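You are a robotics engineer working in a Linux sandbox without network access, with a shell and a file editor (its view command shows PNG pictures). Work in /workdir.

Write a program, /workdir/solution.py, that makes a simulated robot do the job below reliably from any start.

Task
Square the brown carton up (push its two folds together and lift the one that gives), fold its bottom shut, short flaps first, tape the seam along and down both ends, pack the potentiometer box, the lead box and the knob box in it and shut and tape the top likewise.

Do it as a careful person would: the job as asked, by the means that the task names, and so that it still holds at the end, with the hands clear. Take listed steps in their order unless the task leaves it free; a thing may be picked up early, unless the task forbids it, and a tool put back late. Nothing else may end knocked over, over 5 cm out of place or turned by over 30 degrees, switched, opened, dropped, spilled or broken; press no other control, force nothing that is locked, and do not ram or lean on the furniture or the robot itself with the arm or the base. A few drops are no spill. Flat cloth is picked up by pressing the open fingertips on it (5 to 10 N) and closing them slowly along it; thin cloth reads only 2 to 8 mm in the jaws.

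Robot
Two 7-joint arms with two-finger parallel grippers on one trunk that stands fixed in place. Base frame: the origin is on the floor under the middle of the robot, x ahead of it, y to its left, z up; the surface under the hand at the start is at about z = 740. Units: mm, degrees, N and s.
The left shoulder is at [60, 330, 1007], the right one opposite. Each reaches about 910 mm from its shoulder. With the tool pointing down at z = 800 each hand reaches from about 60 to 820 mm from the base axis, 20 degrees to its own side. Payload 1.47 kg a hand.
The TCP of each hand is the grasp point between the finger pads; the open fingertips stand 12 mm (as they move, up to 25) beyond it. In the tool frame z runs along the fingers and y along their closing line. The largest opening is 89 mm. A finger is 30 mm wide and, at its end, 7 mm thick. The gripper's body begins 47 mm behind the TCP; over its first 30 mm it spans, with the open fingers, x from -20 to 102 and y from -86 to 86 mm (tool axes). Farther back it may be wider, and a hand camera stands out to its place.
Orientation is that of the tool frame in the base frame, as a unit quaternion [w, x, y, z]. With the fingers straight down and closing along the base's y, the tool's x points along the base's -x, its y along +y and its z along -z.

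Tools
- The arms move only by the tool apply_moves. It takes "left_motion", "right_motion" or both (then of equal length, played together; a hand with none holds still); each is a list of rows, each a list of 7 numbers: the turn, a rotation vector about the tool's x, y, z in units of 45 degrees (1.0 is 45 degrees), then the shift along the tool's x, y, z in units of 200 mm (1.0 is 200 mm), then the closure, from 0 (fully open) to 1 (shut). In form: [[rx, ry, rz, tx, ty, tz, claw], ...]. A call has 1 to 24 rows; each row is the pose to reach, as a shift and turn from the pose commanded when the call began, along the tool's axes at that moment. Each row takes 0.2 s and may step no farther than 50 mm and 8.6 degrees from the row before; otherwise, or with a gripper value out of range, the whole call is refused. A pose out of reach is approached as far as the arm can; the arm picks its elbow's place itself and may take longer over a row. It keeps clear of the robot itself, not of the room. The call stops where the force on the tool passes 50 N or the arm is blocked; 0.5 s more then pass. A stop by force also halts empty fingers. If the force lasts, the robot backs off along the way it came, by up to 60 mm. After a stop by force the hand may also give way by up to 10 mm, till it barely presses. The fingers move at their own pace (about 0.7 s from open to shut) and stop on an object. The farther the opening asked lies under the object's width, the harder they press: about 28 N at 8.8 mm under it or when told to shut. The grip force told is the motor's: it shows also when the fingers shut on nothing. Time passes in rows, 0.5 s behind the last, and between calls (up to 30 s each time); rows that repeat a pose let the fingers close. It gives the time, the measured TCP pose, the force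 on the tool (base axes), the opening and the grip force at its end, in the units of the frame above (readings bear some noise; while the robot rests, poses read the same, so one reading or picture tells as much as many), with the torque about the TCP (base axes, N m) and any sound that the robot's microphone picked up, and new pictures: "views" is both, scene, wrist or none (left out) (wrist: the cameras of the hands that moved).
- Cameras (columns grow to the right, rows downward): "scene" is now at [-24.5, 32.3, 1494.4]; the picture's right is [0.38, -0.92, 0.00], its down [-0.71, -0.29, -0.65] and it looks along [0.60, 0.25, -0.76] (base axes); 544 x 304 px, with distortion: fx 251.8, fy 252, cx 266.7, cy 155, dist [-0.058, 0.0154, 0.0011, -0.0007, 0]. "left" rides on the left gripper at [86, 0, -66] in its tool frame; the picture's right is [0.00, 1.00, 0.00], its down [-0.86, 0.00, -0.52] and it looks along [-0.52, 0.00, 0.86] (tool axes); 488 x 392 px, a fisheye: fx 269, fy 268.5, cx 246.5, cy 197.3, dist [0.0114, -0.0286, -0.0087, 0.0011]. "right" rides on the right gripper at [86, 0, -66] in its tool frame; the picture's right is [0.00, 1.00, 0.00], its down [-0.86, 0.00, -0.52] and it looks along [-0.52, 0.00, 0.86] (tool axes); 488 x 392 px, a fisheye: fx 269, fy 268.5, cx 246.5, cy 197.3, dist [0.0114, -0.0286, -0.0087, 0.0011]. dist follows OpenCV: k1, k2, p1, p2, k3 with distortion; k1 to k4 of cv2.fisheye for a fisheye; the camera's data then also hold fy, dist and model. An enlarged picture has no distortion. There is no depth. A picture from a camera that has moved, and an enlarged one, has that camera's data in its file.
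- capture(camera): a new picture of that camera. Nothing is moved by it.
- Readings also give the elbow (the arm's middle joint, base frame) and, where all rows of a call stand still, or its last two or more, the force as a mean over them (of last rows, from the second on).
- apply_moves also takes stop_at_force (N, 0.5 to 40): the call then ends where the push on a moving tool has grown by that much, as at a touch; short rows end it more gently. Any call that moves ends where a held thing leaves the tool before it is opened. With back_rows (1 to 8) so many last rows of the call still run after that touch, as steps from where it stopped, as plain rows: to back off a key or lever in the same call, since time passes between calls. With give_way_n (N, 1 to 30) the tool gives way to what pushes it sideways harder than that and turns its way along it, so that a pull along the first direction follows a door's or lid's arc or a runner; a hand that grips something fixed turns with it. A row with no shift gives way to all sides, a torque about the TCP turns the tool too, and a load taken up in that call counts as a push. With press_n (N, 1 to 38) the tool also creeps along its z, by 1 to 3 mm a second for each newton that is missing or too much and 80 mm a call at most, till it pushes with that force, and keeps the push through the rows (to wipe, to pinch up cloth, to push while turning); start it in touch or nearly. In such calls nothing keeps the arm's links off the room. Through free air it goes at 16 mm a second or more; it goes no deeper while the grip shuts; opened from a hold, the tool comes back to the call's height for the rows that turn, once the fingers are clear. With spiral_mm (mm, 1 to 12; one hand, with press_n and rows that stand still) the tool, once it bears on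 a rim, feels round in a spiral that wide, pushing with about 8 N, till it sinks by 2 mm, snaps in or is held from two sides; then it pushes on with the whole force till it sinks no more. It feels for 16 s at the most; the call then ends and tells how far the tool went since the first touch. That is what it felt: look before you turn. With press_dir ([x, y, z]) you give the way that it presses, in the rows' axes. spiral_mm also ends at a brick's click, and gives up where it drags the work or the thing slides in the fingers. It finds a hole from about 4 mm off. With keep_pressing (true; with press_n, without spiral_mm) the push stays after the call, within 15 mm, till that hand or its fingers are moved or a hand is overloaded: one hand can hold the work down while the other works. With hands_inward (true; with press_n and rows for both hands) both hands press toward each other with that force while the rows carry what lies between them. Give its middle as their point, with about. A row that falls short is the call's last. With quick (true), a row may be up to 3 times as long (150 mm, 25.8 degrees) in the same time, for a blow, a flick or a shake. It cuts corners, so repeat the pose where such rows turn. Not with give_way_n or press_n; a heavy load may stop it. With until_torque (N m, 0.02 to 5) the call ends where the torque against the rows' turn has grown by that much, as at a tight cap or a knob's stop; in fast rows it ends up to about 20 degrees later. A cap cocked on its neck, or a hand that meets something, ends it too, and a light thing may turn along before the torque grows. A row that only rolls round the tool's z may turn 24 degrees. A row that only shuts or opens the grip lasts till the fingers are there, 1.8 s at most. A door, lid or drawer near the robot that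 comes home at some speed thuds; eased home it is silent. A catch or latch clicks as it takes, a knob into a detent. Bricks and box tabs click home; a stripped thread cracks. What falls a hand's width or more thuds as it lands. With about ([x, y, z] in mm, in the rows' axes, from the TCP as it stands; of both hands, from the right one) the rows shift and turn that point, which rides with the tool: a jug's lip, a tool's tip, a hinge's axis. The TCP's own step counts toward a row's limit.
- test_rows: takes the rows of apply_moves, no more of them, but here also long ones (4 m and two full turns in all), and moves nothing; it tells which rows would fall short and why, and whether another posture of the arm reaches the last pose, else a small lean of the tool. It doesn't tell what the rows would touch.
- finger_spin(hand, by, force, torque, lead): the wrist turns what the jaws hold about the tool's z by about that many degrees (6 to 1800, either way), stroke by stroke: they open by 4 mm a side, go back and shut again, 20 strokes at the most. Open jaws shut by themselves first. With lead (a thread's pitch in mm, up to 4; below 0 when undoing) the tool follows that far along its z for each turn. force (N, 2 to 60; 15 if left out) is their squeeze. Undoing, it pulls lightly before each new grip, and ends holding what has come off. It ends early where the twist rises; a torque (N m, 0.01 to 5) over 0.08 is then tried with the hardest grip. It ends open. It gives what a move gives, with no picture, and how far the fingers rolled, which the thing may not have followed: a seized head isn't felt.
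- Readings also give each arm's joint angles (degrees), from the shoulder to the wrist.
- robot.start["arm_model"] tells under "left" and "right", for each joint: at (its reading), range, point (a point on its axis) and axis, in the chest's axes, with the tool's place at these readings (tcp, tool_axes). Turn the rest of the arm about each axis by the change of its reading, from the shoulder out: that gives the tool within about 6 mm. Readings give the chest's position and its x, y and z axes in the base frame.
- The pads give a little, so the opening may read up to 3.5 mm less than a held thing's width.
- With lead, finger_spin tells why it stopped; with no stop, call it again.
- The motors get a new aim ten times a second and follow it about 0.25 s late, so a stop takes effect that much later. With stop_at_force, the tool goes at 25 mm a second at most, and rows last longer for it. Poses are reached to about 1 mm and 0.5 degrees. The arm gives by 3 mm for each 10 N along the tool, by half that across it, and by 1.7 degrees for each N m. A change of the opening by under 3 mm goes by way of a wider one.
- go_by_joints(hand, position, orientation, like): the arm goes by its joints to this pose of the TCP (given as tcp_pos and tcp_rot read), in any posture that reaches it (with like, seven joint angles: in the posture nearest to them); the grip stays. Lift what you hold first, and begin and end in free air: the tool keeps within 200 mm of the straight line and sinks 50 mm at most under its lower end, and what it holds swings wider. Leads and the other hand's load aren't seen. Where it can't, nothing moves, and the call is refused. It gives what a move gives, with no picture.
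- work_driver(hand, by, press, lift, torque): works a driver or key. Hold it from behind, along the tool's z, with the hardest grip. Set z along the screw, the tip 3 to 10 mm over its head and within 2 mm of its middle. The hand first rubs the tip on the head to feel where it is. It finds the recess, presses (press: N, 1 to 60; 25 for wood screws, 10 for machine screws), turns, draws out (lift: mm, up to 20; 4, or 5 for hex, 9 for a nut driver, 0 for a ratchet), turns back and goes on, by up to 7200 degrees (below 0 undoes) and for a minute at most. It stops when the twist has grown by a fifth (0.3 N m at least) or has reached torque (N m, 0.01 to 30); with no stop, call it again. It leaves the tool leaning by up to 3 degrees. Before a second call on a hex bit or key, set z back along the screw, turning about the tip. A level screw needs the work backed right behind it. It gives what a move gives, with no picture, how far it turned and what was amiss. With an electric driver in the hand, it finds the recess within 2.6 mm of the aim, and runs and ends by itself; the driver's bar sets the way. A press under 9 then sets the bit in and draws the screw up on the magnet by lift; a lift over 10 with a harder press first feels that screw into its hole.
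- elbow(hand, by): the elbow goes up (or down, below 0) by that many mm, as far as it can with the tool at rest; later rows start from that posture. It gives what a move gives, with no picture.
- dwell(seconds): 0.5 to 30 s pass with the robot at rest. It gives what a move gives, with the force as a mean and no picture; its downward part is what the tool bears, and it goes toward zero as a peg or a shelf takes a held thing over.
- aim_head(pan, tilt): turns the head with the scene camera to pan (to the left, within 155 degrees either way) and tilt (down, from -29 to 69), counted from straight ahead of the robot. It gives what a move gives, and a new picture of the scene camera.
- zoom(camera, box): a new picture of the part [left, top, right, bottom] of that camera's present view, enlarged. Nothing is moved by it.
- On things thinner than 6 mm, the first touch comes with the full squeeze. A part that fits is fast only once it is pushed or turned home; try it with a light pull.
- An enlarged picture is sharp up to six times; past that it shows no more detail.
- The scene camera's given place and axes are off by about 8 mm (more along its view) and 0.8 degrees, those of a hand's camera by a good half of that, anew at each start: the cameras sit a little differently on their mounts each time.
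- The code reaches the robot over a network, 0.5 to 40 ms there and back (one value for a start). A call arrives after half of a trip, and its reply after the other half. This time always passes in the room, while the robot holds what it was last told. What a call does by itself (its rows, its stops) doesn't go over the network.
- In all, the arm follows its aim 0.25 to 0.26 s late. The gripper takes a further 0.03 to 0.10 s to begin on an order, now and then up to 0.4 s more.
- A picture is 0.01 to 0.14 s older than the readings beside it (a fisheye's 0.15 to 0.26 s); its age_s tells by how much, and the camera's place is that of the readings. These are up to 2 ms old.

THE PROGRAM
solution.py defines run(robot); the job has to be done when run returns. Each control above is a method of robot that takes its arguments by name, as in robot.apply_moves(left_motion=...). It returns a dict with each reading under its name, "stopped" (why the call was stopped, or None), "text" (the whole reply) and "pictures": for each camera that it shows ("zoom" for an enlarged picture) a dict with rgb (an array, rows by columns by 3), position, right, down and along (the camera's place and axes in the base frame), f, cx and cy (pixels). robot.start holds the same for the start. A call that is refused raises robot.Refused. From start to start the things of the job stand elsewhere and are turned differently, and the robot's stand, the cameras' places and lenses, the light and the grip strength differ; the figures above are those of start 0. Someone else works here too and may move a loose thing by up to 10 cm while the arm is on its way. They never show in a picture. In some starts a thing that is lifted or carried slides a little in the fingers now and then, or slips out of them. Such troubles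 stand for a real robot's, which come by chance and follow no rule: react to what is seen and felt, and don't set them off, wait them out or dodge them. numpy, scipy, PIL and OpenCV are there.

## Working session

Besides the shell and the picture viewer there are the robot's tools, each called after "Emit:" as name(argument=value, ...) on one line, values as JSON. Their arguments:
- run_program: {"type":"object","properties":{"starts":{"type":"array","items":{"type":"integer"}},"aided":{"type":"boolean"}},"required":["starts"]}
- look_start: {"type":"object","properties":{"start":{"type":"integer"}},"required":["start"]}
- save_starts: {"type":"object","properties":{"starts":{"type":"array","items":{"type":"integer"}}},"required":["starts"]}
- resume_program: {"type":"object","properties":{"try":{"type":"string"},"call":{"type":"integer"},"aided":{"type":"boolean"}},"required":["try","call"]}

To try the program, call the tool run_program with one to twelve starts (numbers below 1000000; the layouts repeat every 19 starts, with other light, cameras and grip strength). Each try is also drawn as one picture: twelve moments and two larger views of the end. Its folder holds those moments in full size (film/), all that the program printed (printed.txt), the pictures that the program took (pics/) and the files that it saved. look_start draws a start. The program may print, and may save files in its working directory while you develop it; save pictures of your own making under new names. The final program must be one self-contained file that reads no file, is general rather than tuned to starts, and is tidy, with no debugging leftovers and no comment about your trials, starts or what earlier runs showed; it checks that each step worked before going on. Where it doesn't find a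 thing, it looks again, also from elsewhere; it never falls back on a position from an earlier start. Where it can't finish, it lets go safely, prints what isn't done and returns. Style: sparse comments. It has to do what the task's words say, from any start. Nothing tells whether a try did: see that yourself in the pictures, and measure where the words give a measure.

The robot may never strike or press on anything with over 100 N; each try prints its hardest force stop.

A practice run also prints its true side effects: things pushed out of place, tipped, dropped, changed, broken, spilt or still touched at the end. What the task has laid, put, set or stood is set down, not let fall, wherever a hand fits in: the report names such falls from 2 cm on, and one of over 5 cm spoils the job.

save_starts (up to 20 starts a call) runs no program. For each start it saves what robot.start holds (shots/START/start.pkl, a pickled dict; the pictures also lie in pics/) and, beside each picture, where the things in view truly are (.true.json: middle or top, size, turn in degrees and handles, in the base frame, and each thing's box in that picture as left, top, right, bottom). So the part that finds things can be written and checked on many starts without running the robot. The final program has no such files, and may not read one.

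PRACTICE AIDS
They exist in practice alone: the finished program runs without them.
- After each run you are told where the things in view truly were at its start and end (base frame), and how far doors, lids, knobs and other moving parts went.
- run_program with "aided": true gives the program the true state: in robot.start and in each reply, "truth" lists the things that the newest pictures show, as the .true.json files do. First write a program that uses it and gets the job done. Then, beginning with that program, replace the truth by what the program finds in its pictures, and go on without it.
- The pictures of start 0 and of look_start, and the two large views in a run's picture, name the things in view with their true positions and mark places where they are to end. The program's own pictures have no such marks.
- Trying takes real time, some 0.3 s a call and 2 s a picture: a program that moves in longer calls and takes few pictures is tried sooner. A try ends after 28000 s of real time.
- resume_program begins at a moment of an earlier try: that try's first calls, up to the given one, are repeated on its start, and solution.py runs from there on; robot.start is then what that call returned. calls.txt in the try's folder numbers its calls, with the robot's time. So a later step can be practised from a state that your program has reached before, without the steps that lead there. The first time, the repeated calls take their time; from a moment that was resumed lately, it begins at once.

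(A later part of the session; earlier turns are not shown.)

View /tmp/m.png

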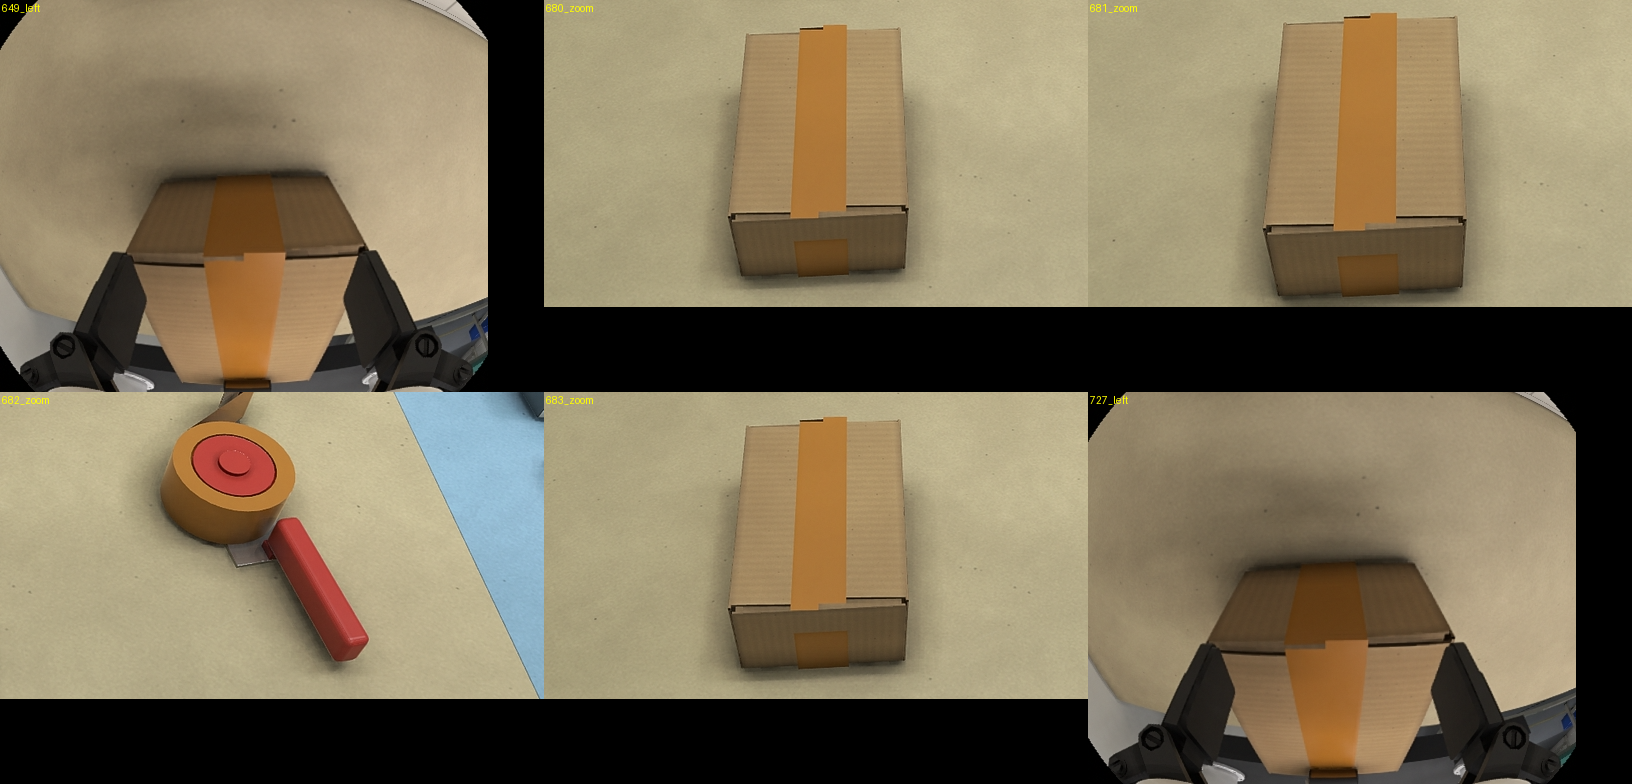

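```bash
cd /workdir && sed -n '648,682p' runs/075_start400/calls.txt | cut -c1-220; echo; sed -n '726,757p' runs/075_start400/calls.txt | cut -c1-220; sed -n '/^class TapeRun/,/^class /p' solution.py
```

```text
648 997.4 s go_by_joints
649 999.0 s apply_moves
650 999.1 s zoom
651 1002.0 s apply_moves
652 1004.0 s go_by_joints
653 1006.7 s apply_moves
654 1008.6 s apply_moves
655 1010.1 s dwell
656 1011.6 s apply_moves
657 1012.5 s apply_moves
658 1014.0 s apply_moves
659 1015.6 s apply_moves
660 1017.7 s apply_moves
661 1018.6 s apply_moves
662 1019.9 s apply_moves
663 1020.8 s apply_moves
664 1022.8 s apply_moves
665 1024.7 s apply_moves
666 1026.6 s apply_moves
667 1028.3 s apply_moves
668 1030.1 s apply_moves
669 1032.6 s go_by_joints
670 1035.8 s apply_moves
671 1039.1 s apply_moves
672 1042.4 s apply_moves
673 1045.3 s apply_moves
674 1047.4 s apply_moves
675 1050.5 s go_by_joints
676 1052.6 s apply_moves
677 1052.6 s capture
678 1053.9 s apply_moves
679 1056.0 s apply_moves
680 1057.2 s apply_moves
681 1058.5 s apply_moves
682 1059.8 s apply_moves

class TapeRun:
    """Guides the held gun's roller over the carton by feel. A station is x, z, the face's normal, the push and the handle's angle."""

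    def __init__(self, job, frame):
        self.job, self.arms, self.frame = job, job.arms, frame
        self.offset, self.free, self.at = np.zeros(3), np.zeros(3), None

    def pose(self, x, z, facing, push, phi):
        n = turn(Y, -facing) @ X
        return self.job.hand_for(rolling_at([x, 0, z] + 12 * n - push * give(phi) @ n + self.offset, phi))

    def come_in(self):
        A, F, show = self.arms, self.frame, self.job.hand_for(ON_SHOW)
        way = [moved(self.pose(90, 90, 0, 0, 72), -120 * Y), self.pose(126, 75, 0, 0, 76), self.pose(126, 35, 0, 0, 86), self.pose(126, TAIL, 0, 0, 88)]
        ahead = [self.pose(*s) for s in ((110, 53, 90, 6, 85), (-85, 53, 90, 6, 42), (-114, 45, 180, 4, 42), (-114, TAIL, 180, 4, 42),
                                         (-125, TAIL, 180, 0, 60), (-135, 100, 180, 0, 60))]
        A.prepare("right", [show, *[framed(F, w) for w in way + ahead], show])
        A.hover(frame=F, right=way[:2], mm=30, deg=6, holding=True)
        self.at = 126, 35, 0, 0, 86
        A.hover(frame=F, right=way[2:], mm=15, deg=4, holding=True)
        A.call("dwell", seconds=1)
        self.free, A.heard = A.force("right"), ""

    def roll(self, *stations):
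        A = self.arms
        x, z, facing, push, phi = self.at = stations[-1]
        n = turn(Y, -facing) @ X
        least = 1.5 if facing % 90 else push - 1.7
        for _ in range(12):
            A.move(frame=self.frame, right=[self.pose(*s) for s in (*stations, self.at)], mm=5, deg=3, holding=True, stop_at_force=20)
            force, stations = (A.force("right") - self.free) @ self.frame[1], [self.at]
            felt, contact = force @ n, math.degrees(math.atan2(force[2], force[0]))
            # a push that lags behind the face's normal means that the roller isn't round the edge yet
            if z > 43 and (x > 100 and force[0] > 3.5 and facing - contact > 35 or x < -100 and force[2] > 2.5 and facing - contact > 22):
                self.offset += 3 * turn(Y, -contact - 20) @ Z
                continue
            self.offset += np.clip(0.8 * (felt - push) * (n @ give(phi) @ n), -4, 4) * n
            if least < felt < push + 3:
                return
        raise Failed("the roller doesn't meet the carton")

    def finish(self):
        """Rolls on as far as the arm has room by its shoulder, then tilts the blade into the tape."""
        A, end = self.arms, TAIL
        try:
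            self.roll((-113.7, end, 180, 4.5, 42))
        except Slipped:
            raise
        except Failed:
            end += 10
        A.heard = ""
        for phi in range(46, 67, 4):
            blade = (rolling_at(np.zeros(3), phi)[1] @ (BLADE - ROLLER))[0]
            self.at = -113.7 - max(blade - 12, 0), end, 180, 4, phi
            A.move(frame=self.frame, right=[self.pose(*self.at)] * 2, mm=4, deg=3, holding=True, stop_at_force=10)
            if "snap" in A.heard:
                return

    def leave(self):
        """Lifts the gun off and over the carton, which also tears an uncut tape on the blade."""
        if self.at is not None:
            x, z, facing, _, phi = self.at
            x, phi = x + 16 * math.cos(math.radians(facing)), np.clip(phi, 58, 76)
            self.offset[2] = max(self.offset[2], -3)
            way = [self.pose(x, z + 16 * (0 < facing <= 90), facing, 0, phi), self.pose(x, 100, facing, 0, phi)]
            if x > 0:
                way.append(moved(self.pose(90, 100, 0, 0, 72), -140 * Y))
            self.arms.move(frame=self.frame, right=way, mm=10, holding=True)
            self.arms.forget("right")


def run(robot):
    job = Job(robot)
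    steps = [("finding the things", job.attempt, job.survey),
             ("squaring the carton up", job.attempt, job.square),
             ("standing it on end", job.stand_up),
             ("folding the bottom shut", job.shut, 168),
             ("taping the bottom", job.seal),
             ("turning the carton over", job.turn_over),
             ("packing the three boxes", job.fill),
             ("folding the top shut", job.shut, 112),
             ("taping the top", job.seal)]
    for done, (_, step, *args) in enumerate(steps):
        try:
            step(*args)
        except Failed as trouble:
            print(f"Stopped, since {trouble}. Not done: {', '.join(name for name, *_ in steps[done:])}.")
            return
    print("The carton is packed and taped.")
```

```bash
cd /workdir && cmp solution.py solution_075.py
```

```text
(no output)
```

Emit:
run_program(starts=[412,413,414,415,416,417,418,419,420,421,422,423])

```text
start 412: the program ran to its end; ended at 870 s after 474 calls; force stops 0; side effects: none; picture: runs/077_start412/film.png
truly, at the start (base frame, mm): potentiometer box middle [292.0, 242.0, 760.0], turned 92.0 degrees; brown carton inside top [488.0, 79.0, 818.0], turned -126.0 degrees; lead box middle [411.0, 292.0, 760.0], turned 129.0 degrees; knob box middle [561.0, 295.0, 760.0], turned 147.0 degrees; brown carton back wall middle [437.0, -69.0, 751.0], turned to 178.0 degrees (shut 90.0, open 0.0); brown carton back top flap middle [509.0, -121.0, 751.0], turned to 0.0 degrees (shut 90.0, open 0.0); brown carton back bottom flap middle [365.0, -18.0, 751.0], turned to 0.0 degrees (shut 90.0, open 0.0); brown carton front top flap middle [596.0, 1.0, 742.0], turned to 0.0 degrees (shut 90.0, open 0.0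); brown carton left wall middle [544.0, 81.0, 748.0], turned to 2.0 degrees (shut 90.0, open 0.0); brown carton front bottom flap middle [452.0, 104.0, 742.0], turned to 0.0 degrees (shut 90.0, open 0.0); brown carton left top flap middle [614.0, 32.0, 748.0], turned to 0.0 degrees (shut 90.0, open 0.0); brown carton left bottom flap middle [475.0, 131.0, 748.0], turned to 0.0 degrees (shut 90.0, open 0.0); carton leaflet middle [795.0, -32.0, 873.0], turned -96.0 degrees; red tape gun middle [429.0, -372.0, 769.0], turned 22.0 degrees
truly, at the end (base frame, mm): brown carton middle [522.0, -37.0, 792.0], turned -179.0 degrees; brown carton back top flap middle [513.0, 78.0, 843.0], turned to 89.8 degrees (shut 90.0, open 0.0); brown carton right top flap middle [444.0, 39.0, 839.0], turned to 89.7 degrees (shut 90.0, open 0.0)
truly, parts that move: brown carton back wall turns from 90 (shut) to 0 (open) degrees: 178 at the start, 45 to 178 on the way, 92.4 at the end; brown carton back top flap turns from 90 (shut) to 0 (open) degrees: 0 at the start, -69.6 to 90 on the way, 89.8 at the end; brown carton back bottom flap turns from 90 (shut) to 0 (open) degrees: 0 at the start, 0 to 90.1 on the way, 90 at the end; brown carton front top flap turns from 90 (shut) to 0 (open) degrees: 0 at the start, -71.1 to 89.9 on the way, 89.9 at the end; brown carton left wall turns from 90 (shut) to 0 (open) degrees: 2 at the start, 2 to 135 on the way, 87.6 at the end; brown carton front bottom flap turns from 90 (shut) to 0 (open) degrees: 0 at the start, 0 to 90.2 on the way, 90 at the end; brown carton left top flap turns from 90 (shut) to 0 (open) degrees: 0 at the start, -0.4 to 110.6 on the way, 89.7 at the end; brown carton left bottom flap turns from 90 (shut) to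 0 (open) degrees: 0 at the start, 0 to 158.8 on the way, 89.7 at the end
The carton is packed and taped.

start 413: the program ran to its end; ended at 879 s after 517 calls; force stops 0; side effects: none; picture: runs/077_start413/film.png
truly, at the start (base frame, mm): brown carton middle [382.0, 128.0, 742.0], turned -98.0 degrees; potentiometer box middle [325.0, 390.0, 760.0], turned 173.0 degrees; brown carton inside top [338.0, 134.0, 818.0], turned -98.0 degrees; lead box middle [537.0, 288.0, 760.0], turned -113.0 degrees; knob box middle [616.0, 444.0, 760.0], turned 120.0 degrees; brown carton front top flap middle [470.0, 115.0, 742.0], turned to 0.0 degrees (shut 90.0, open 0.0); brown carton left top flap middle [471.0, 151.0, 748.0], turned to 0.0 degrees (shut 90.0, open 0.0); brown carton back top flap middle [449.0, -33.0, 751.0], turned to 0.0 degrees (shut 90.0, open 0.0); brown carton left wall middle [387.0, 163.0, 748.0], turned to 2.0 degrees (shut 90.0, open 0.0); brown carton back wall middle [361.0, -21.0, 751.0], turned to 178.0 degrees (shut 90.0, open 0.0); brown carton left bottom flap middle [303.0, 175.0, 748.0], turned to 0.0 degrees (shut 90.0, open 0.0); brown carton front bottom flap middle [294.0, 140.0, 742.0], turned to 0.0 degrees (shut 90.0, open 0.0); brown carton back bottom flap middle [273.0, -8.0, 751.0], turned to 0.0 degrees (shut 90.0, open 0.0); carton leaflet middle [779.0, 100.0, 873.0], turned -99.0 degrees
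truly, at the end (base frame, mm): brown carton middle [491.0, -28.0, 792.0], turned -180.0 degrees; brown carton back top flap middle [483.0, 88.0, 843.0], turned to 89.6 degrees (shut 90.0, open 0.0); brown carton right top flap middle [413.0, 50.0, 839.0], turned to 89.7 degrees (shut 90.0, open 0.0)
truly, parts that move: brown carton front top flap turns from 90 (shut) to 0 (open) degrees: 0 at the start, -71.6 to 89.8 on the way, 89.8 at the end; brown carton left top flap turns from 90 (shut) to 0 (open) degrees: 0 at the start, -0.6 to 106.2 on the way, 89.7 at the end; brown carton back top flap turns from 90 (shut) to 0 (open) degrees: 0 at the start, -72.3 to 89.7 on the way, 89.6 at the end; brown carton left wall turns from 90 (shut) to 0 (open) degrees: 2 at the start, 2 to 135 on the way, 87.4 at the end; brown carton back wall turns from 90 (shut) to 0 (open) degrees: 178 at the start, 45 to 178 on the way, 92.6 at the end; brown carton left bottom flap turns from 90 (shut) to 0 (open) degrees: 0 at the start, 0 to 161.4 on the way, 89.7 at the end; brown carton front bottom flap turns from 90 (shut) to 0 (open) degrees: 0 at the start, 0 to 90.4 on the way, 90 at the end; brown carton back bottom flap turns from 90 (shut) to 0 (open) degrees: 0 at the start, 0 to 90.6 on the way, 90 at the end
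The carton is packed and taped.

start 414: the program ran to its end; ended at 15 s after 8 calls; force stops 0; side effects: none; picture: runs/077_start414/film.png
truly, at the start (base frame, mm): brown carton middle [442.0, -21.0, 742.0], turned -106.0 degrees; potentiometer box middle [440.0, 246.0, 760.0], turned 152.0 degrees; brown carton inside top [399.0, -9.0, 818.0], turned -106.0 degrees; lead box middle [659.0, 375.0, 760.0], turned 166.0 degrees; knob box middle [675.0, 253.0, 760.0], turned 17.0 degrees; brown carton back wall middle [400.0, -165.0, 751.0], turned to 178.0 degrees (shut 90.0, open 0.0); brown carton back top flap middle [485.0, -190.0, 751.0], turned to 0.0 degrees (shut 90.0, open 0.0); brown carton front top flap middle [527.0, -46.0, 742.0], turned to 0.0 degrees (shut 90.0, open 0.0); brown carton left wall middle [452.0, 13.0, 748.0], turned to 2.0 degrees (shut 90.0, open 0.0); brown carton left top flap middle [533.0, -11.0, 748.0], turned to 0.0 degrees (shut 90.0, open 0.0); brown carton back bottom flap middle [315.0, -140.0, 751.0], turned to 0.0 degrees (shut 90.0, open 0.0); brown carton front bottom flap middle [356.0, 4.0, 742.0], turned to 0.0 degrees (shut 90.0, open 0.0); brown carton left bottom flap middle [370.0, 36.0, 748.0], turned to 0.0 degrees (shut 90.0, open 0.0); red tape gun middle [527.0, -421.0, 769.0], turned 20.0 degrees; carton leaflet middle [825.0, -30.0, 873.0], turned -78.0 degrees
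truly, at the end (base frame, mm): brown carton middle [442.0, -21.0, 742.0], turned -106.0 degrees; potentiometer box middle [440.0, 246.0, 760.0], turned 152.0 degrees; brown carton inside top [399.0, -9.0, 818.0], turned -106.0 degrees; lead box middle [659.0, 375.0, 760.0], turned 166.0 degrees; knob box middle [675.0, 253.0, 760.0], turned 17.0 degrees
truly, parts that move: brown carton back wall turns from 90 (shut) to 0 (open) degrees: 178 at the start, 178 to 178 on the way, 178 at the end; brown carton back top flap turns from 90 (shut) to 0 (open) degrees: 0 at the start, 0 to 0 on the way, 0 at the end; brown carton front top flap turns from 90 (shut) to 0 (open) degrees: 0 at the start, 0 to 0 on the way, 0 at the end; brown carton left wall turns from 90 (shut) to 0 (open) degrees: 2 at the start, 2 to 2 on the way, 2 at the end; brown carton left top flap turns from 90 (shut) to 0 (open) degrees: 0 at the start, 0 to 0 on the way, 0 at the end; brown carton back bottom flap turns from 90 (shut) to 0 (open) degrees: 0 at the start, 0 to 0 on the way, 0 at the end; brown carton front bottom flap turns from 90 (shut) to 0 (open) degrees: 0 at the start, 0 to 0 on the way, 0 at the end; brown carton left bottom flap turns from 90 (shut) to 0 (open) degrees: 0 at the start, 0 to 0 on the way, 0 at the end
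Trouble: a move was stopped: stopped (left hand): the arm was blocked; the commanded pose is now the measured one
Trouble: a move was stopped: stopped in row 5 (left hand): the arm was blocked (forearm on something outside); the commanded pose is now the measured one
Trouble: a move was stopped: stopped in row 3 (left hand): the arm was blocked (forearm on something outside); the commanded pose is now the measured one
Stopped, since a move was stopped: stopped in row 3 (left hand): the arm was blocked (forearm on something outside); the commanded pose is now the measured one. Not done: finding the things, squaring the carton up, standing it on end, folding the bottom shut, taping the bottom, turning the carton over, packing the three boxes, folding the top shut, taping the top.

start 415: the program ran to its end; ended at 909 s after 504 calls; force stops 0; side effects: none; picture: runs/077_start415/film.png
truly, at the start (base frame, mm): brown carton middle [554.0, -17.0, 742.0], turned -75.0 degrees; potentiometer box middle [438.0, 361.0, 760.0], turned 174.0 degrees; brown carton inside top [511.0, -29.0, 818.0], turned -75.0 degrees; lead box middle [489.0, 243.0, 760.0], turned -81.0 degrees; knob box middle [660.0, 322.0, 760.0], turned -27.0 degrees; brown carton left wall middle [545.0, 17.0, 748.0], turned to 2.0 degrees (shut 90.0, open 0.0); brown carton left top flap middle [628.0, 38.0, 748.0], turned to 0.0 degrees (shut 90.0, open 0.0); brown carton front top flap middle [640.0, 5.0, 742.0], turned to 0.0 degrees (shut 90.0, open 0.0); brown carton left bottom flap middle [463.0, -5.0, 748.0], turned to 0.0 degrees (shut 90.0, open 0.0); brown carton front bottom flap middle [469.0, -40.0, 742.0], turned to 0.0 degrees (shut 90.0, open 0.0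); brown carton back wall middle [593.0, -162.0, 751.0], turned to 178.0 degrees (shut 90.0, open 0.0); brown carton back top flap middle [679.0, -139.0, 751.0], turned to 0.0 degrees (shut 90.0, open 0.0); brown carton back bottom flap middle [507.0, -185.0, 751.0], turned to 0.0 degrees (shut 90.0, open 0.0); carton leaflet middle [923.0, -62.0, 873.0], turned -87.0 degrees; red tape gun middle [597.0, -380.0, 769.0], turned 5.0 degrees
truly, at the end (base frame, mm): brown carton middle [516.0, -48.0, 792.0], turned -179.0 degrees; brown carton back top flap middle [508.0, 67.0, 843.0], turned to 89.7 degrees (shut 90.0, open 0.0)
truly, parts that move: brown carton left wall turns from 90 (shut) to 0 (open) degrees: 2 at the start, 2 to 135 on the way, 87.4 at the end; brown carton left top flap turns from 90 (shut) to 0 (open) degrees: 0 at the start, 0 to 105 on the way, 89.7 at the end; brown carton front top flap turns from 90 (shut) to 0 (open) degrees: 0 at the start, -70.7 to 89.9 on the way, 89.9 at the end; brown carton left bottom flap turns from 90 (shut) to 0 (open) degrees: 0 at the start, 0 to 162.7 on the way, 89.7 at the end; brown carton front bottom flap turns from 90 (shut) to 0 (open) degrees: 0 at the start, 0 to 90.4 on the way, 90 at the end; brown carton back wall turns from 90 (shut) to 0 (open) degrees: 178 at the start, 45 to 178 on the way, 92.6 at the end; brown carton back top flap turns from 90 (shut) to 0 (open) degrees: 0 at the start, -71.3 to 90 on the way, 89.7 at the end; brown carton back bottom flap turns from 90 (shut) to 0 (open) degrees: 0 at the start, 0 to 90.6 on the way, 90 at the end
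Trouble: a move was stopped: stopped in row 3 (left hand): the held thing left the tool; the commanded pose is now the measured one
The carton is packed and taped.

start 416: the program ran to its end; ended at 908 s after 481 calls; force stops 0; side effects: none; picture: runs/077_start416/film.png
truly, at the start (base frame, mm): brown carton middle [468.0, 87.0, 742.0], turned -90.0 degrees; potentiometer box middle [353.0, 400.0, 760.0], turned 176.0 degrees; brown carton inside top [423.0, 87.0, 818.0], turned -90.0 degrees; lead box middle [492.0, 354.0, 760.0], turned 101.0 degrees; knob box middle [649.0, 271.0, 760.0], turned 50.0 degrees; brown carton back wall middle [468.0, -62.0, 751.0], turned to 178.0 degrees (shut 90.0, open 0.0); brown carton back top flap middle [557.0, -63.0, 751.0], turned to 0.0 degrees (shut 90.0, open 0.0); brown carton front top flap middle [557.0, 87.0, 742.0], turned to 0.0 degrees (shut 90.0, open 0.0); brown carton left wall middle [468.0, 123.0, 748.0], turned to 2.0 degrees (shut 90.0, open 0.0); brown carton back bottom flap middle [379.0, -62.0, 751.0], turned to 0.0 degrees (shut 90.0, open 0.0); brown carton left top flap middle [553.0, 123.0, 748.0], turned to 0.0 degrees (shut 90.0, open 0.0); brown carton front bottom flap middle [379.0, 87.0, 742.0], turned to 0.0 degrees (shut 90.0, open 0.0); brown carton left bottom flap middle [383.0, 123.0, 748.0], turned to 0.0 degrees (shut 90.0, open 0.0); carton leaflet middle [847.0, 12.0, 873.0], turned -90.0 degrees; red tape gun middle [497.0, -324.0, 769.0], turned 10.0 degrees
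truly, at the end (base frame, mm): brown carton middle [520.0, -38.0, 792.0], turned -177.0 degrees; brown carton back top flap middle [509.0, 77.0, 843.0], turned to 89.8 degrees (shut 90.0, open 0.0); brown carton right top flap middle [440.0, 37.0, 839.0], turned to 89.7 degrees (shut 90.0, open 0.0)
truly, parts that move: brown carton back wall turns from 90 (shut) to 0 (open) degrees: 178 at the start, 45 to 178 on the way, 92.6 at the end; brown carton back top flap turns from 90 (shut) to 0 (open) degrees: 0 at the start, -71 to 89.8 on the way, 89.8 at the end; brown carton front top flap turns from 90 (shut) to 0 (open) degrees: 0 at the start, -71.8 to 90 on the way, 90 at the end; brown carton left wall turns from 90 (shut) to 0 (open) degrees: 2 at the start, 2 to 135 on the way, 87.4 at the end; brown carton back bottom flap turns from 90 (shut) to 0 (open) degrees: 0 at the start, 0 to 90.5 on the way, 90 at the end; brown carton left top flap turns from 90 (shut) to 0 (open) degrees: 0 at the start, -0.1 to 103.6 on the way, 89.7 at the end; brown carton front bottom flap turns from 90 (shut) to 0 (open) degrees: 0 at the start, 0 to 90.4 on the way, 90 at the end; brown carton left bottom flap turns from 90 (shut) to 0 (open) degrees: 0 at the start, 0 to 158 on the way, 89.7 at the end
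Trouble: a move was stopped: stopped in row 15 (right hand): the held thing left the tool; the commanded pose is now the measured one
The carton is packed and taped.

start 417: the program ran to its end; ended at 925 s after 511 calls; force stops 0; side effects: none; picture: runs/077_start417/film.png
truly, at the start (base frame, mm): brown carton middle [576.0, 62.0, 742.0], turned -87.0 degrees; potentiometer box middle [616.0, 397.0, 760.0], turned 94.0 degrees; brown carton inside top [531.0, 60.0, 818.0], turned -87.0 degrees; lead box middle [715.0, 262.0, 760.0], turned 34.0 degrees; knob box middle [782.0, 391.0, 760.0], turned -137.0 degrees; brown carton back bottom flap middle [494.0, -92.0, 751.0], turned to 0.0 degrees (shut 90.0, open 0.0); brown carton front bottom flap middle [487.0, 57.0, 742.0], turned to 0.0 degrees (shut 90.0, open 0.0); brown carton back wall middle [583.0, -88.0, 751.0], turned to 178.0 degrees (shut 90.0, open 0.0); brown carton left bottom flap middle [489.0, 93.0, 748.0], turned to 0.0 degrees (shut 90.0, open 0.0); brown carton left wall middle [574.0, 97.0, 748.0], turned to 2.0 degrees (shut 90.0, open 0.0); brown carton back top flap middle [672.0, -83.0, 751.0], turned to 0.0 degrees (shut 90.0, open 0.0); brown carton front top flap middle [664.0, 66.0, 742.0], turned to 0.0 degrees (shut 90.0, open 0.0); brown carton left top flap middle [659.0, 101.0, 748.0], turned to 0.0 degrees (shut 90.0, open 0.0)
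truly, at the end (base frame, mm): brown carton middle [527.0, -33.0, 792.0], turned -180.0 degrees; brown carton back top flap middle [520.0, 82.0, 843.0], turned to 89.9 degrees (shut 90.0, open 0.0); brown carton right top flap middle [449.0, 45.0, 839.0], turned to 89.7 degrees (shut 90.0, open 0.0)
truly, parts that move: brown carton back bottom flap turns from 90 (shut) to 0 (open) degrees: 0 at the start, 0 to 90.6 on the way, 90 at the end; brown carton front bottom flap turns from 90 (shut) to 0 (open) degrees: 0 at the start, 0 to 90.4 on the way, 90 at the end; brown carton back wall turns from 90 (shut) to 0 (open) degrees: 178 at the start, 45 to 178 on the way, 92.6 at the end; brown carton left bottom flap turns from 90 (shut) to 0 (open) degrees: 0 at the start, 0 to 159 on the way, 89.7 at the end; brown carton left wall turns from 90 (shut) to 0 (open) degrees: 2 at the start, 2 to 135 on the way, 87.4 at the end; brown carton back top flap turns from 90 (shut) to 0 (open) degrees: 0 at the start, -69.5 to 89.9 on the way, 89.9 at the end; brown carton front top flap turns from 90 (shut) to 0 (open) degrees: 0 at the start, -69.6 to 90 on the way, 90 at the end; brown carton left top flap turns from 90 (shut) to 0 (open) degrees: 0 at the start, 0 to 104.2 on the way, 89.7 at the end
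Trouble: a move was stopped: stopped in row 15 (right hand): the held thing left the tool; the commanded pose is now the measured one
The carton is packed and taped.

start 418: the program ran to its end; ended at 872 s after 477 calls; force stops 0; side effects: none; picture: runs/077_start418/film.png
truly, at the start (base frame, mm): brown carton middle [515.0, 99.0, 742.0], turned -76.0 degrees; potentiometer box middle [518.0, 340.0, 760.0], turned -14.0 degrees; brown carton inside top [472.0, 89.0, 818.0], turned -76.0 degrees; lead box middle [495.0, 498.0, 760.0], turned 79.0 degrees; knob box middle [719.0, 398.0, 760.0], turned -140.0 degrees; brown carton back bottom flap middle [464.0, -67.0, 751.0], turned to 0.0 degrees (shut 90.0, open 0.0); brown carton back wall middle [551.0, -47.0, 751.0], turned to 178.0 degrees (shut 90.0, open 0.0); brown carton front bottom flap middle [429.0, 78.0, 742.0], turned to 0.0 degrees (shut 90.0, open 0.0); brown carton left bottom flap middle [425.0, 113.0, 748.0], turned to 0.0 degrees (shut 90.0, open 0.0); brown carton left wall middle [507.0, 133.0, 748.0], turned to 2.0 degrees (shut 90.0, open 0.0); brown carton back top flap middle [637.0, -26.0, 751.0], turned to 0.0 degrees (shut 90.0, open 0.0); brown carton front top flap middle [602.0, 120.0, 742.0], turned to 0.0 degrees (shut 90.0, open 0.0); brown carton left top flap middle [590.0, 153.0, 748.0], turned to 0.0 degrees (shut 90.0, open 0.0); red tape gun middle [521.0, -255.0, 769.0], turned 25.0 degrees; carton leaflet middle [835.0, -7.0, 873.0], turned -97.0 degrees
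truly, at the end (base frame, mm): brown carton middle [517.0, -34.0, 792.0], turned -179.0 degrees; brown carton back top flap middle [509.0, 81.0, 843.0], turned to 90.1 degrees (shut 90.0, open 0.0); brown carton right top flap middle [439.0, 43.0, 839.0], turned to 89.9 degrees (shut 90.0, open 0.0)
truly, parts that move: brown carton back bottom flap turns from 90 (shut) to 0 (open) degrees: 0 at the start, 0 to 90.6 on the way, 90 at the end; brown carton back wall turns from 90 (shut) to 0 (open) degrees: 178 at the start, 45 to 178 on the way, 92.2 at the end; brown carton front bottom flap turns from 90 (shut) to 0 (open) degrees: 0 at the start, 0 to 90.4 on the way, 90 at the end; brown carton left bottom flap turns from 90 (shut) to 0 (open) degrees: 0 at the start, 0 to 159.8 on the way, 89.7 at the end; brown carton left wall turns from 90 (shut) to 0 (open) degrees: 2 at the start, 2 to 135 on the way, 87.8 at the end; brown carton back top flap turns from 90 (shut) to 0 (open) degrees: 0 at the start, -69.7 to 90.3 on the way, 90.1 at the end; brown carton front top flap turns from 90 (shut) to 0 (open) degrees: 0 at the start, -71.6 to 90.3 on the way, 90.2 at the end; brown carton left top flap turns from 90 (shut) to 0 (open) degrees: 0 at the start, 0 to 103.4 on the way, 89.9 at the end
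The carton is packed and taped.

start 419: the program ran to its end; ended at 900 s after 512 calls; force stops 0; side effects: none; picture: runs/077_start419/film.png
truly, at the start (base frame, mm): brown carton middle [533.0, 57.0, 742.0], turned -101.0 degrees; potentiometer box middle [474.0, 269.0, 760.0], turned -62.0 degrees; brown carton inside top [489.0, 66.0, 818.0], turned -101.0 degrees; lead box middle [701.0, 204.0, 760.0], turned -17.0 degrees; knob box middle [679.0, 357.0, 760.0], turned -95.0 degrees; brown carton back wall middle [505.0, -90.0, 751.0], turned to 178.0 degrees (shut 90.0, open 0.0); brown carton back top flap middle [593.0, -106.0, 751.0], turned to 0.0 degrees (shut 90.0, open 0.0); brown carton back bottom flap middle [418.0, -73.0, 751.0], turned to 0.0 degrees (shut 90.0, open 0.0); brown carton front top flap middle [620.0, 41.0, 742.0], turned to 0.0 degrees (shut 90.0, open 0.0); brown carton left wall middle [539.0, 92.0, 748.0], turned to 2.0 degrees (shut 90.0, open 0.0); brown carton front bottom flap middle [446.0, 74.0, 742.0], turned to 0.0 degrees (shut 90.0, open 0.0); brown carton left top flap middle [623.0, 76.0, 748.0], turned to 0.0 degrees (shut 90.0, open 0.0); brown carton left bottom flap middle [456.0, 108.0, 748.0], turned to 0.0 degrees (shut 90.0, open 0.0); red tape gun middle [547.0, -374.0, 769.0], turned 10.0 degrees; carton leaflet middle [897.0, -38.0, 873.0], turned -90.0 degrees
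truly, at the end (base frame, mm): brown carton middle [521.0, -36.0, 792.0], turned -179.0 degrees; brown carton back top flap middle [513.0, 80.0, 843.0], turned to 89.8 degrees (shut 90.0, open 0.0); brown carton right top flap middle [443.0, 42.0, 839.0], turned to 89.7 degrees (shut 90.0, open 0.0)
truly, parts that move: brown carton back wall turns from 90 (shut) to 0 (open) degrees: 178 at the start, 45 to 178 on the way, 92.6 at the end; brown carton back top flap turns from 90 (shut) to 0 (open) degrees: 0 at the start, -71.5 to 89.9 on the way, 89.8 at the end; brown carton back bottom flap turns from 90 (shut) to 0 (open) degrees: 0 at the start, 0 to 90.6 on the way, 90 at the end; brown carton front top flap turns from 90 (shut) to 0 (open) degrees: 0 at the start, -71.1 to 90 on the way, 90 at the end; brown carton left wall turns from 90 (shut) to 0 (open) degrees: 2 at the start, 2 to 135 on the way, 87.4 at the end; brown carton front bottom flap turns from 90 (shut) to 0 (open) degrees: 0 at the start, 0 to 90.4 on the way, 90 at the end; brown carton left top flap turns from 90 (shut) to 0 (open) degrees: 0 at the start, -0.2 to 104.5 on the way, 89.7 at the end; brown carton left bottom flap turns from 90 (shut) to 0 (open) degrees: 0 at the start, 0 to 162.2 on the way, 89.7 at the end
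The carton is packed and taped.

start 420: the program ran to its end; ended at 902 s after 493 calls; force stops 0; side effects: none; picture: runs/077_start420/film.png
truly, at the start (base frame, mm): brown carton middle [488.0, 153.0, 742.0], turned -86.0 degrees; potentiometer box middle [382.0, 337.0, 760.0], turned 104.0 degrees; brown carton inside top [444.0, 150.0, 818.0], turned -86.0 degrees; lead box middle [595.0, 304.0, 760.0], turned -1.0 degrees; knob box middle [603.0, 405.0, 760.0], turned 16.0 degrees; brown carton back wall middle [498.0, 4.0, 751.0], turned to 178.0 degrees (shut 90.0, open 0.0); brown carton back bottom flap middle [409.0, -2.0, 751.0], turned to 0.0 degrees (shut 90.0, open 0.0); brown carton back top flap middle [587.0, 9.0, 751.0], turned to 0.0 degrees (shut 90.0, open 0.0); brown carton front bottom flap middle [400.0, 147.0, 742.0], turned to 0.0 degrees (shut 90.0, open 0.0); brown carton left wall middle [486.0, 188.0, 748.0], turned to 2.0 degrees (shut 90.0, open 0.0); brown carton left bottom flap middle [401.0, 183.0, 748.0], turned to 0.0 degrees (shut 90.0, open 0.0); brown carton front top flap middle [577.0, 159.0, 742.0], turned to 0.0 degrees (shut 90.0, open 0.0); brown carton left top flap middle [571.0, 194.0, 748.0], turned to 0.0 degrees (shut 90.0, open 0.0); red tape gun middle [497.0, -274.0, 769.0], turned 10.0 degrees; carton leaflet middle [847.0, 62.0, 873.0], turned -90.0 degrees
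truly, at the end (base frame, mm): brown carton middle [517.0, -37.0, 792.0], turned -179.0 degrees; brown carton back top flap middle [509.0, 78.0, 843.0], turned to 89.8 degrees (shut 90.0, open 0.0); brown carton right top flap middle [439.0, 40.0, 839.0], turned to 89.7 degrees (shut 90.0, open 0.0)
truly, parts that move: brown carton back wall turns from 90 (shut) to 0 (open) degrees: 178 at the start, 45 to 178 on the way, 92.6 at the end; brown carton back bottom flap turns from 90 (shut) to 0 (open) degrees: 0 at the start, 0 to 90.6 on the way, 90 at the end; brown carton back top flap turns from 90 (shut) to 0 (open) degrees: 0 at the start, -72 to 89.8 on the way, 89.8 at the end; brown carton front bottom flap turns from 90 (shut) to 0 (open) degrees: 0 at the start, 0 to 90.4 on the way, 90 at the end; brown carton left wall turns from 90 (shut) to 0 (open) degrees: 2 at the start, 2 to 135 on the way, 87.4 at the end; brown carton left bottom flap turns from 90 (shut) to 0 (open) degrees: 0 at the start, 0 to 161.5 on the way, 89.7 at the end; brown carton front top flap turns from 90 (shut) to 0 (open) degrees: 0 at the start, -70.9 to 90 on the way, 90 at the end; brown carton left top flap turns from 90 (shut) to 0 (open) degrees: 0 at the start, -0.5 to 104.9 on the way, 89.7 at the end
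Trouble: a move was stopped: stopped in row 8 (right hand): the held thing left the tool; the commanded pose is now the measured one
The carton is packed and taped.

start 421: the program ran to its end; ended at 880 s after 481 calls; force stops 0; side effects: none; picture: runs/077_start421/film.png
truly, at the start (base frame, mm): brown carton middle [418.0, 37.0, 742.0], turned -90.0 degrees; potentiometer box middle [280.0, 212.0, 760.0], turned 80.0 degrees; brown carton inside top [373.0, 37.0, 818.0], turned -90.0 degrees; lead box middle [473.0, 255.0, 760.0], turned 47.0 degrees; knob box middle [639.0, 287.0, 760.0], turned -114.0 degrees; brown carton left top flap middle [503.0, 73.0, 748.0], turned to 0.0 degrees (shut 90.0, open 0.0); brown carton front top flap middle [507.0, 37.0, 742.0], turned to 0.0 degrees (shut 90.0, open 0.0); brown carton left wall middle [418.0, 73.0, 748.0], turned to 2.0 degrees (shut 90.0, open 0.0); brown carton back top flap middle [507.0, -113.0, 751.0], turned to 0.0 degrees (shut 90.0, open 0.0); brown carton back wall middle [418.0, -112.0, 751.0], turned to 178.0 degrees (shut 90.0, open 0.0); brown carton left bottom flap middle [333.0, 73.0, 748.0], turned to 0.0 degrees (shut 90.0, open 0.0); brown carton front bottom flap middle [329.0, 37.0, 742.0], turned to 0.0 degrees (shut 90.0, open 0.0); brown carton back bottom flap middle [329.0, -112.0, 751.0], turned to 0.0 degrees (shut 90.0, open 0.0); carton leaflet middle [797.0, -38.0, 873.0], turned -90.0 degrees; red tape gun middle [447.0, -374.0, 769.0], turned 10.0 degrees
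truly, at the end (base frame, mm): brown carton middle [517.0, -33.0, 792.0], turned -179.0 degrees; brown carton back top flap middle [508.0, 82.0, 843.0], turned to 89.8 degrees (shut 90.0, open 0.0); brown carton right top flap middle [438.0, 44.0, 839.0], turned to 89.7 degrees (shut 90.0, open 0.0)
truly, parts that move: brown carton left top flap turns from 90 (shut) to 0 (open) degrees: 0 at the start, -0.5 to 105.2 on the way, 89.7 at the end; brown carton front top flap turns from 90 (shut) to 0 (open) degrees: 0 at the start, -72.7 to 90 on the way, 90 at the end; brown carton left wall turns from 90 (shut) to 0 (open) degrees: 2 at the start, 2 to 135 on the way, 87.4 at the end; brown carton back top flap turns from 90 (shut) to 0 (open) degrees: 0 at the start, -72.6 to 89.9 on the way, 89.8 at the end; brown carton back wall turns from 90 (shut) to 0 (open) degrees: 178 at the start, 45 to 178 on the way, 92.6 at the end; brown carton left bottom flap turns from 90 (shut) to 0 (open) degrees: 0 at the start, 0 to 160.6 on the way, 89.7 at the end; brown carton front bottom flap turns from 90 (shut) to 0 (open) degrees: 0 at the start, 0 to 90.4 on the way, 90 at the end; brown carton back bottom flap turns from 90 (shut) to 0 (open) degrees: 0 at the start, 0 to 90.6 on the way, 90 at the end
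The carton is packed and taped.

start 422: the program ran to its end; ended at 848 s after 457 calls; force stops 0; side effects: none; picture: runs/077_start422/film.png
truly, at the start (base frame, mm): brown carton middle [427.0, 153.0, 742.0], turned -94.0 degrees; potentiometer box middle [356.0, 445.0, 760.0], turned -150.0 degrees; brown carton inside top [382.0, 156.0, 818.0], turned -94.0 degrees; lead box middle [499.0, 401.0, 760.0], turned 47.0 degrees; knob box middle [619.0, 473.0, 760.0], turned -107.0 degrees; brown carton back wall middle [415.0, 3.0, 751.0], turned to 178.0 degrees (shut 90.0, open 0.0); brown carton back top flap middle [504.0, -3.0, 751.0], turned to 0.0 degrees (shut 90.0, open 0.0); brown carton front top flap middle [515.0, 146.0, 742.0], turned to 0.0 degrees (shut 90.0, open 0.0); brown carton left wall middle [430.0, 188.0, 748.0], turned to 2.0 degrees (shut 90.0, open 0.0); brown carton left top flap middle [514.0, 181.0, 748.0], turned to 0.0 degrees (shut 90.0, open 0.0); brown carton back bottom flap middle [327.0, 10.0, 751.0], turned to 0.0 degrees (shut 90.0, open 0.0); brown carton front bottom flap middle [338.0, 160.0, 742.0], turned to 0.0 degrees (shut 90.0, open 0.0); brown carton left bottom flap middle [345.0, 194.0, 748.0], turned to 0.0 degrees (shut 90.0, open 0.0); red tape gun middle [509.0, -178.0, 769.0], turned -2.0 degrees; carton leaflet middle [817.0, -50.0, 873.0], turned -98.0 degrees
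truly, at the end (base frame, mm): brown carton middle [520.0, -30.0, 792.0], turned -179.0 degrees; brown carton back top flap middle [512.0, 85.0, 843.0], turned to 89.9 degrees (shut 90.0, open 0.0); brown carton right top flap middle [442.0, 47.0, 839.0], turned to 89.7 degrees (shut 90.0, open 0.0)
truly, parts that move: brown carton back wall turns from 90 (shut) to 0 (open) degrees: 178 at the start, 45 to 178 on the way, 92.6 at the end; brown carton back top flap turns from 90 (shut) to 0 (open) degrees: 0 at the start, -71.5 to 90 on the way, 89.9 at the end; brown carton front top flap turns from 90 (shut) to 0 (open) degrees: 0 at the start, -71.4 to 90.1 on the way, 90 at the end; brown carton left wall turns from 90 (shut) to 0 (open) degrees: 2 at the start, 2 to 135 on the way, 87.4 at the end; brown carton left top flap turns from 90 (shut) to 0 (open) degrees: 0 at the start, -0.1 to 106.9 on the way, 89.7 at the end; brown carton back bottom flap turns from 90 (shut) to 0 (open) degrees: 0 at the start, 0 to 90.6 on the way, 90 at the end; brown carton front bottom flap turns from 90 (shut) to 0 (open) degrees: 0 at the start, 0 to 90.4 on the way, 90 at the end; brown carton left bottom flap turns from 90 (shut) to 0 (open) degrees: 0 at the start, 0 to 161.2 on the way, 89.7 at the end
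The carton is packed and taped.

start 423: the program ran to its end; ended at 890 s after 500 calls; force stops 0; side effects: none; picture: runs/077_start423/film.png
truly, at the start (base frame, mm): brown carton middle [556.0, 39.0, 742.0], turned -108.0 degrees; potentiometer box middle [399.0, 385.0, 760.0], turned -99.0 degrees; brown carton inside top [513.0, 53.0, 818.0], turned -108.0 degrees; lead box middle [393.0, 209.0, 760.0], turned 16.0 degrees; knob box middle [561.0, 241.0, 760.0], turned -44.0 degrees; brown carton back wall middle [508.0, -103.0, 751.0], turned to 178.0 degrees (shut 90.0, open 0.0); brown carton back bottom flap middle [424.0, -75.0, 751.0], turned to 0.0 degrees (shut 90.0, open 0.0); brown carton back top flap middle [593.0, -131.0, 751.0], turned to 0.0 degrees (shut 90.0, open 0.0); brown carton left wall middle [567.0, 72.0, 748.0], turned to 2.0 degrees (shut 90.0, open 0.0); brown carton front bottom flap middle [471.0, 67.0, 742.0], turned to 0.0 degrees (shut 90.0, open 0.0); brown carton front top flap middle [640.0, 11.0, 742.0], turned to 0.0 degrees (shut 90.0, open 0.0); brown carton left bottom flap middle [486.0, 99.0, 748.0], turned to 0.0 degrees (shut 90.0, open 0.0); brown carton left top flap middle [647.0, 45.0, 748.0], turned to 0.0 degrees (shut 90.0, open 0.0); carton leaflet middle [841.0, -24.0, 873.0], turned -85.0 degrees; red tape gun middle [487.0, -413.0, 769.0], turned 10.0 degrees
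truly, at the end (base frame, mm): brown carton middle [515.0, -40.0, 792.0], turned 180.0 degrees; brown carton back top flap middle [509.0, 75.0, 844.0], turned to 88.7 degrees (shut 90.0, open 0.0); brown carton right top flap middle [438.0, 39.0, 839.0], turned to 89.7 degrees (shut 90.0, open 0.0)
truly, parts that move: brown carton back wall turns from 90 (shut) to 0 (open) degrees: 178 at the start, 45 to 178 on the way, 92.5 at the end; brown carton back bottom flap turns from 90 (shut) to 0 (open) degrees: 0 at the start, 0 to 90 on the way, 90 at the end; brown carton back top flap turns from 90 (shut) to 0 (open) degrees: 0 at the start, -69.7 to 90.3 on the way, 88.7 at the end; brown carton left wall turns from 90 (shut) to 0 (open) degrees: 2 at the start, 2 to 135 on the way, 87.5 at the end; brown carton front bottom flap turns from 90 (shut) to 0 (open) degrees: 0 at the start, 0 to 90.2 on the way, 90 at the end; brown carton front top flap turns from 90 (shut) to 0 (open) degrees: 0 at the start, -68.5 to 88.8 on the way, 88.8 at the end; brown carton left bottom flap turns from 90 (shut) to 0 (open) degrees: 0 at the start, 0 to 156.1 on the way, 89.7 at the end; brown carton left top flap turns from 90 (shut) to 0 (open) degrees: 0 at the start, -0.3 to 107 on the way, 89.7 at the end
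Trouble: a move was stopped: stopped in row 4 (right hand): the held thing left the tool; the commanded pose is now the measured one
The carton is packed and taped.
```

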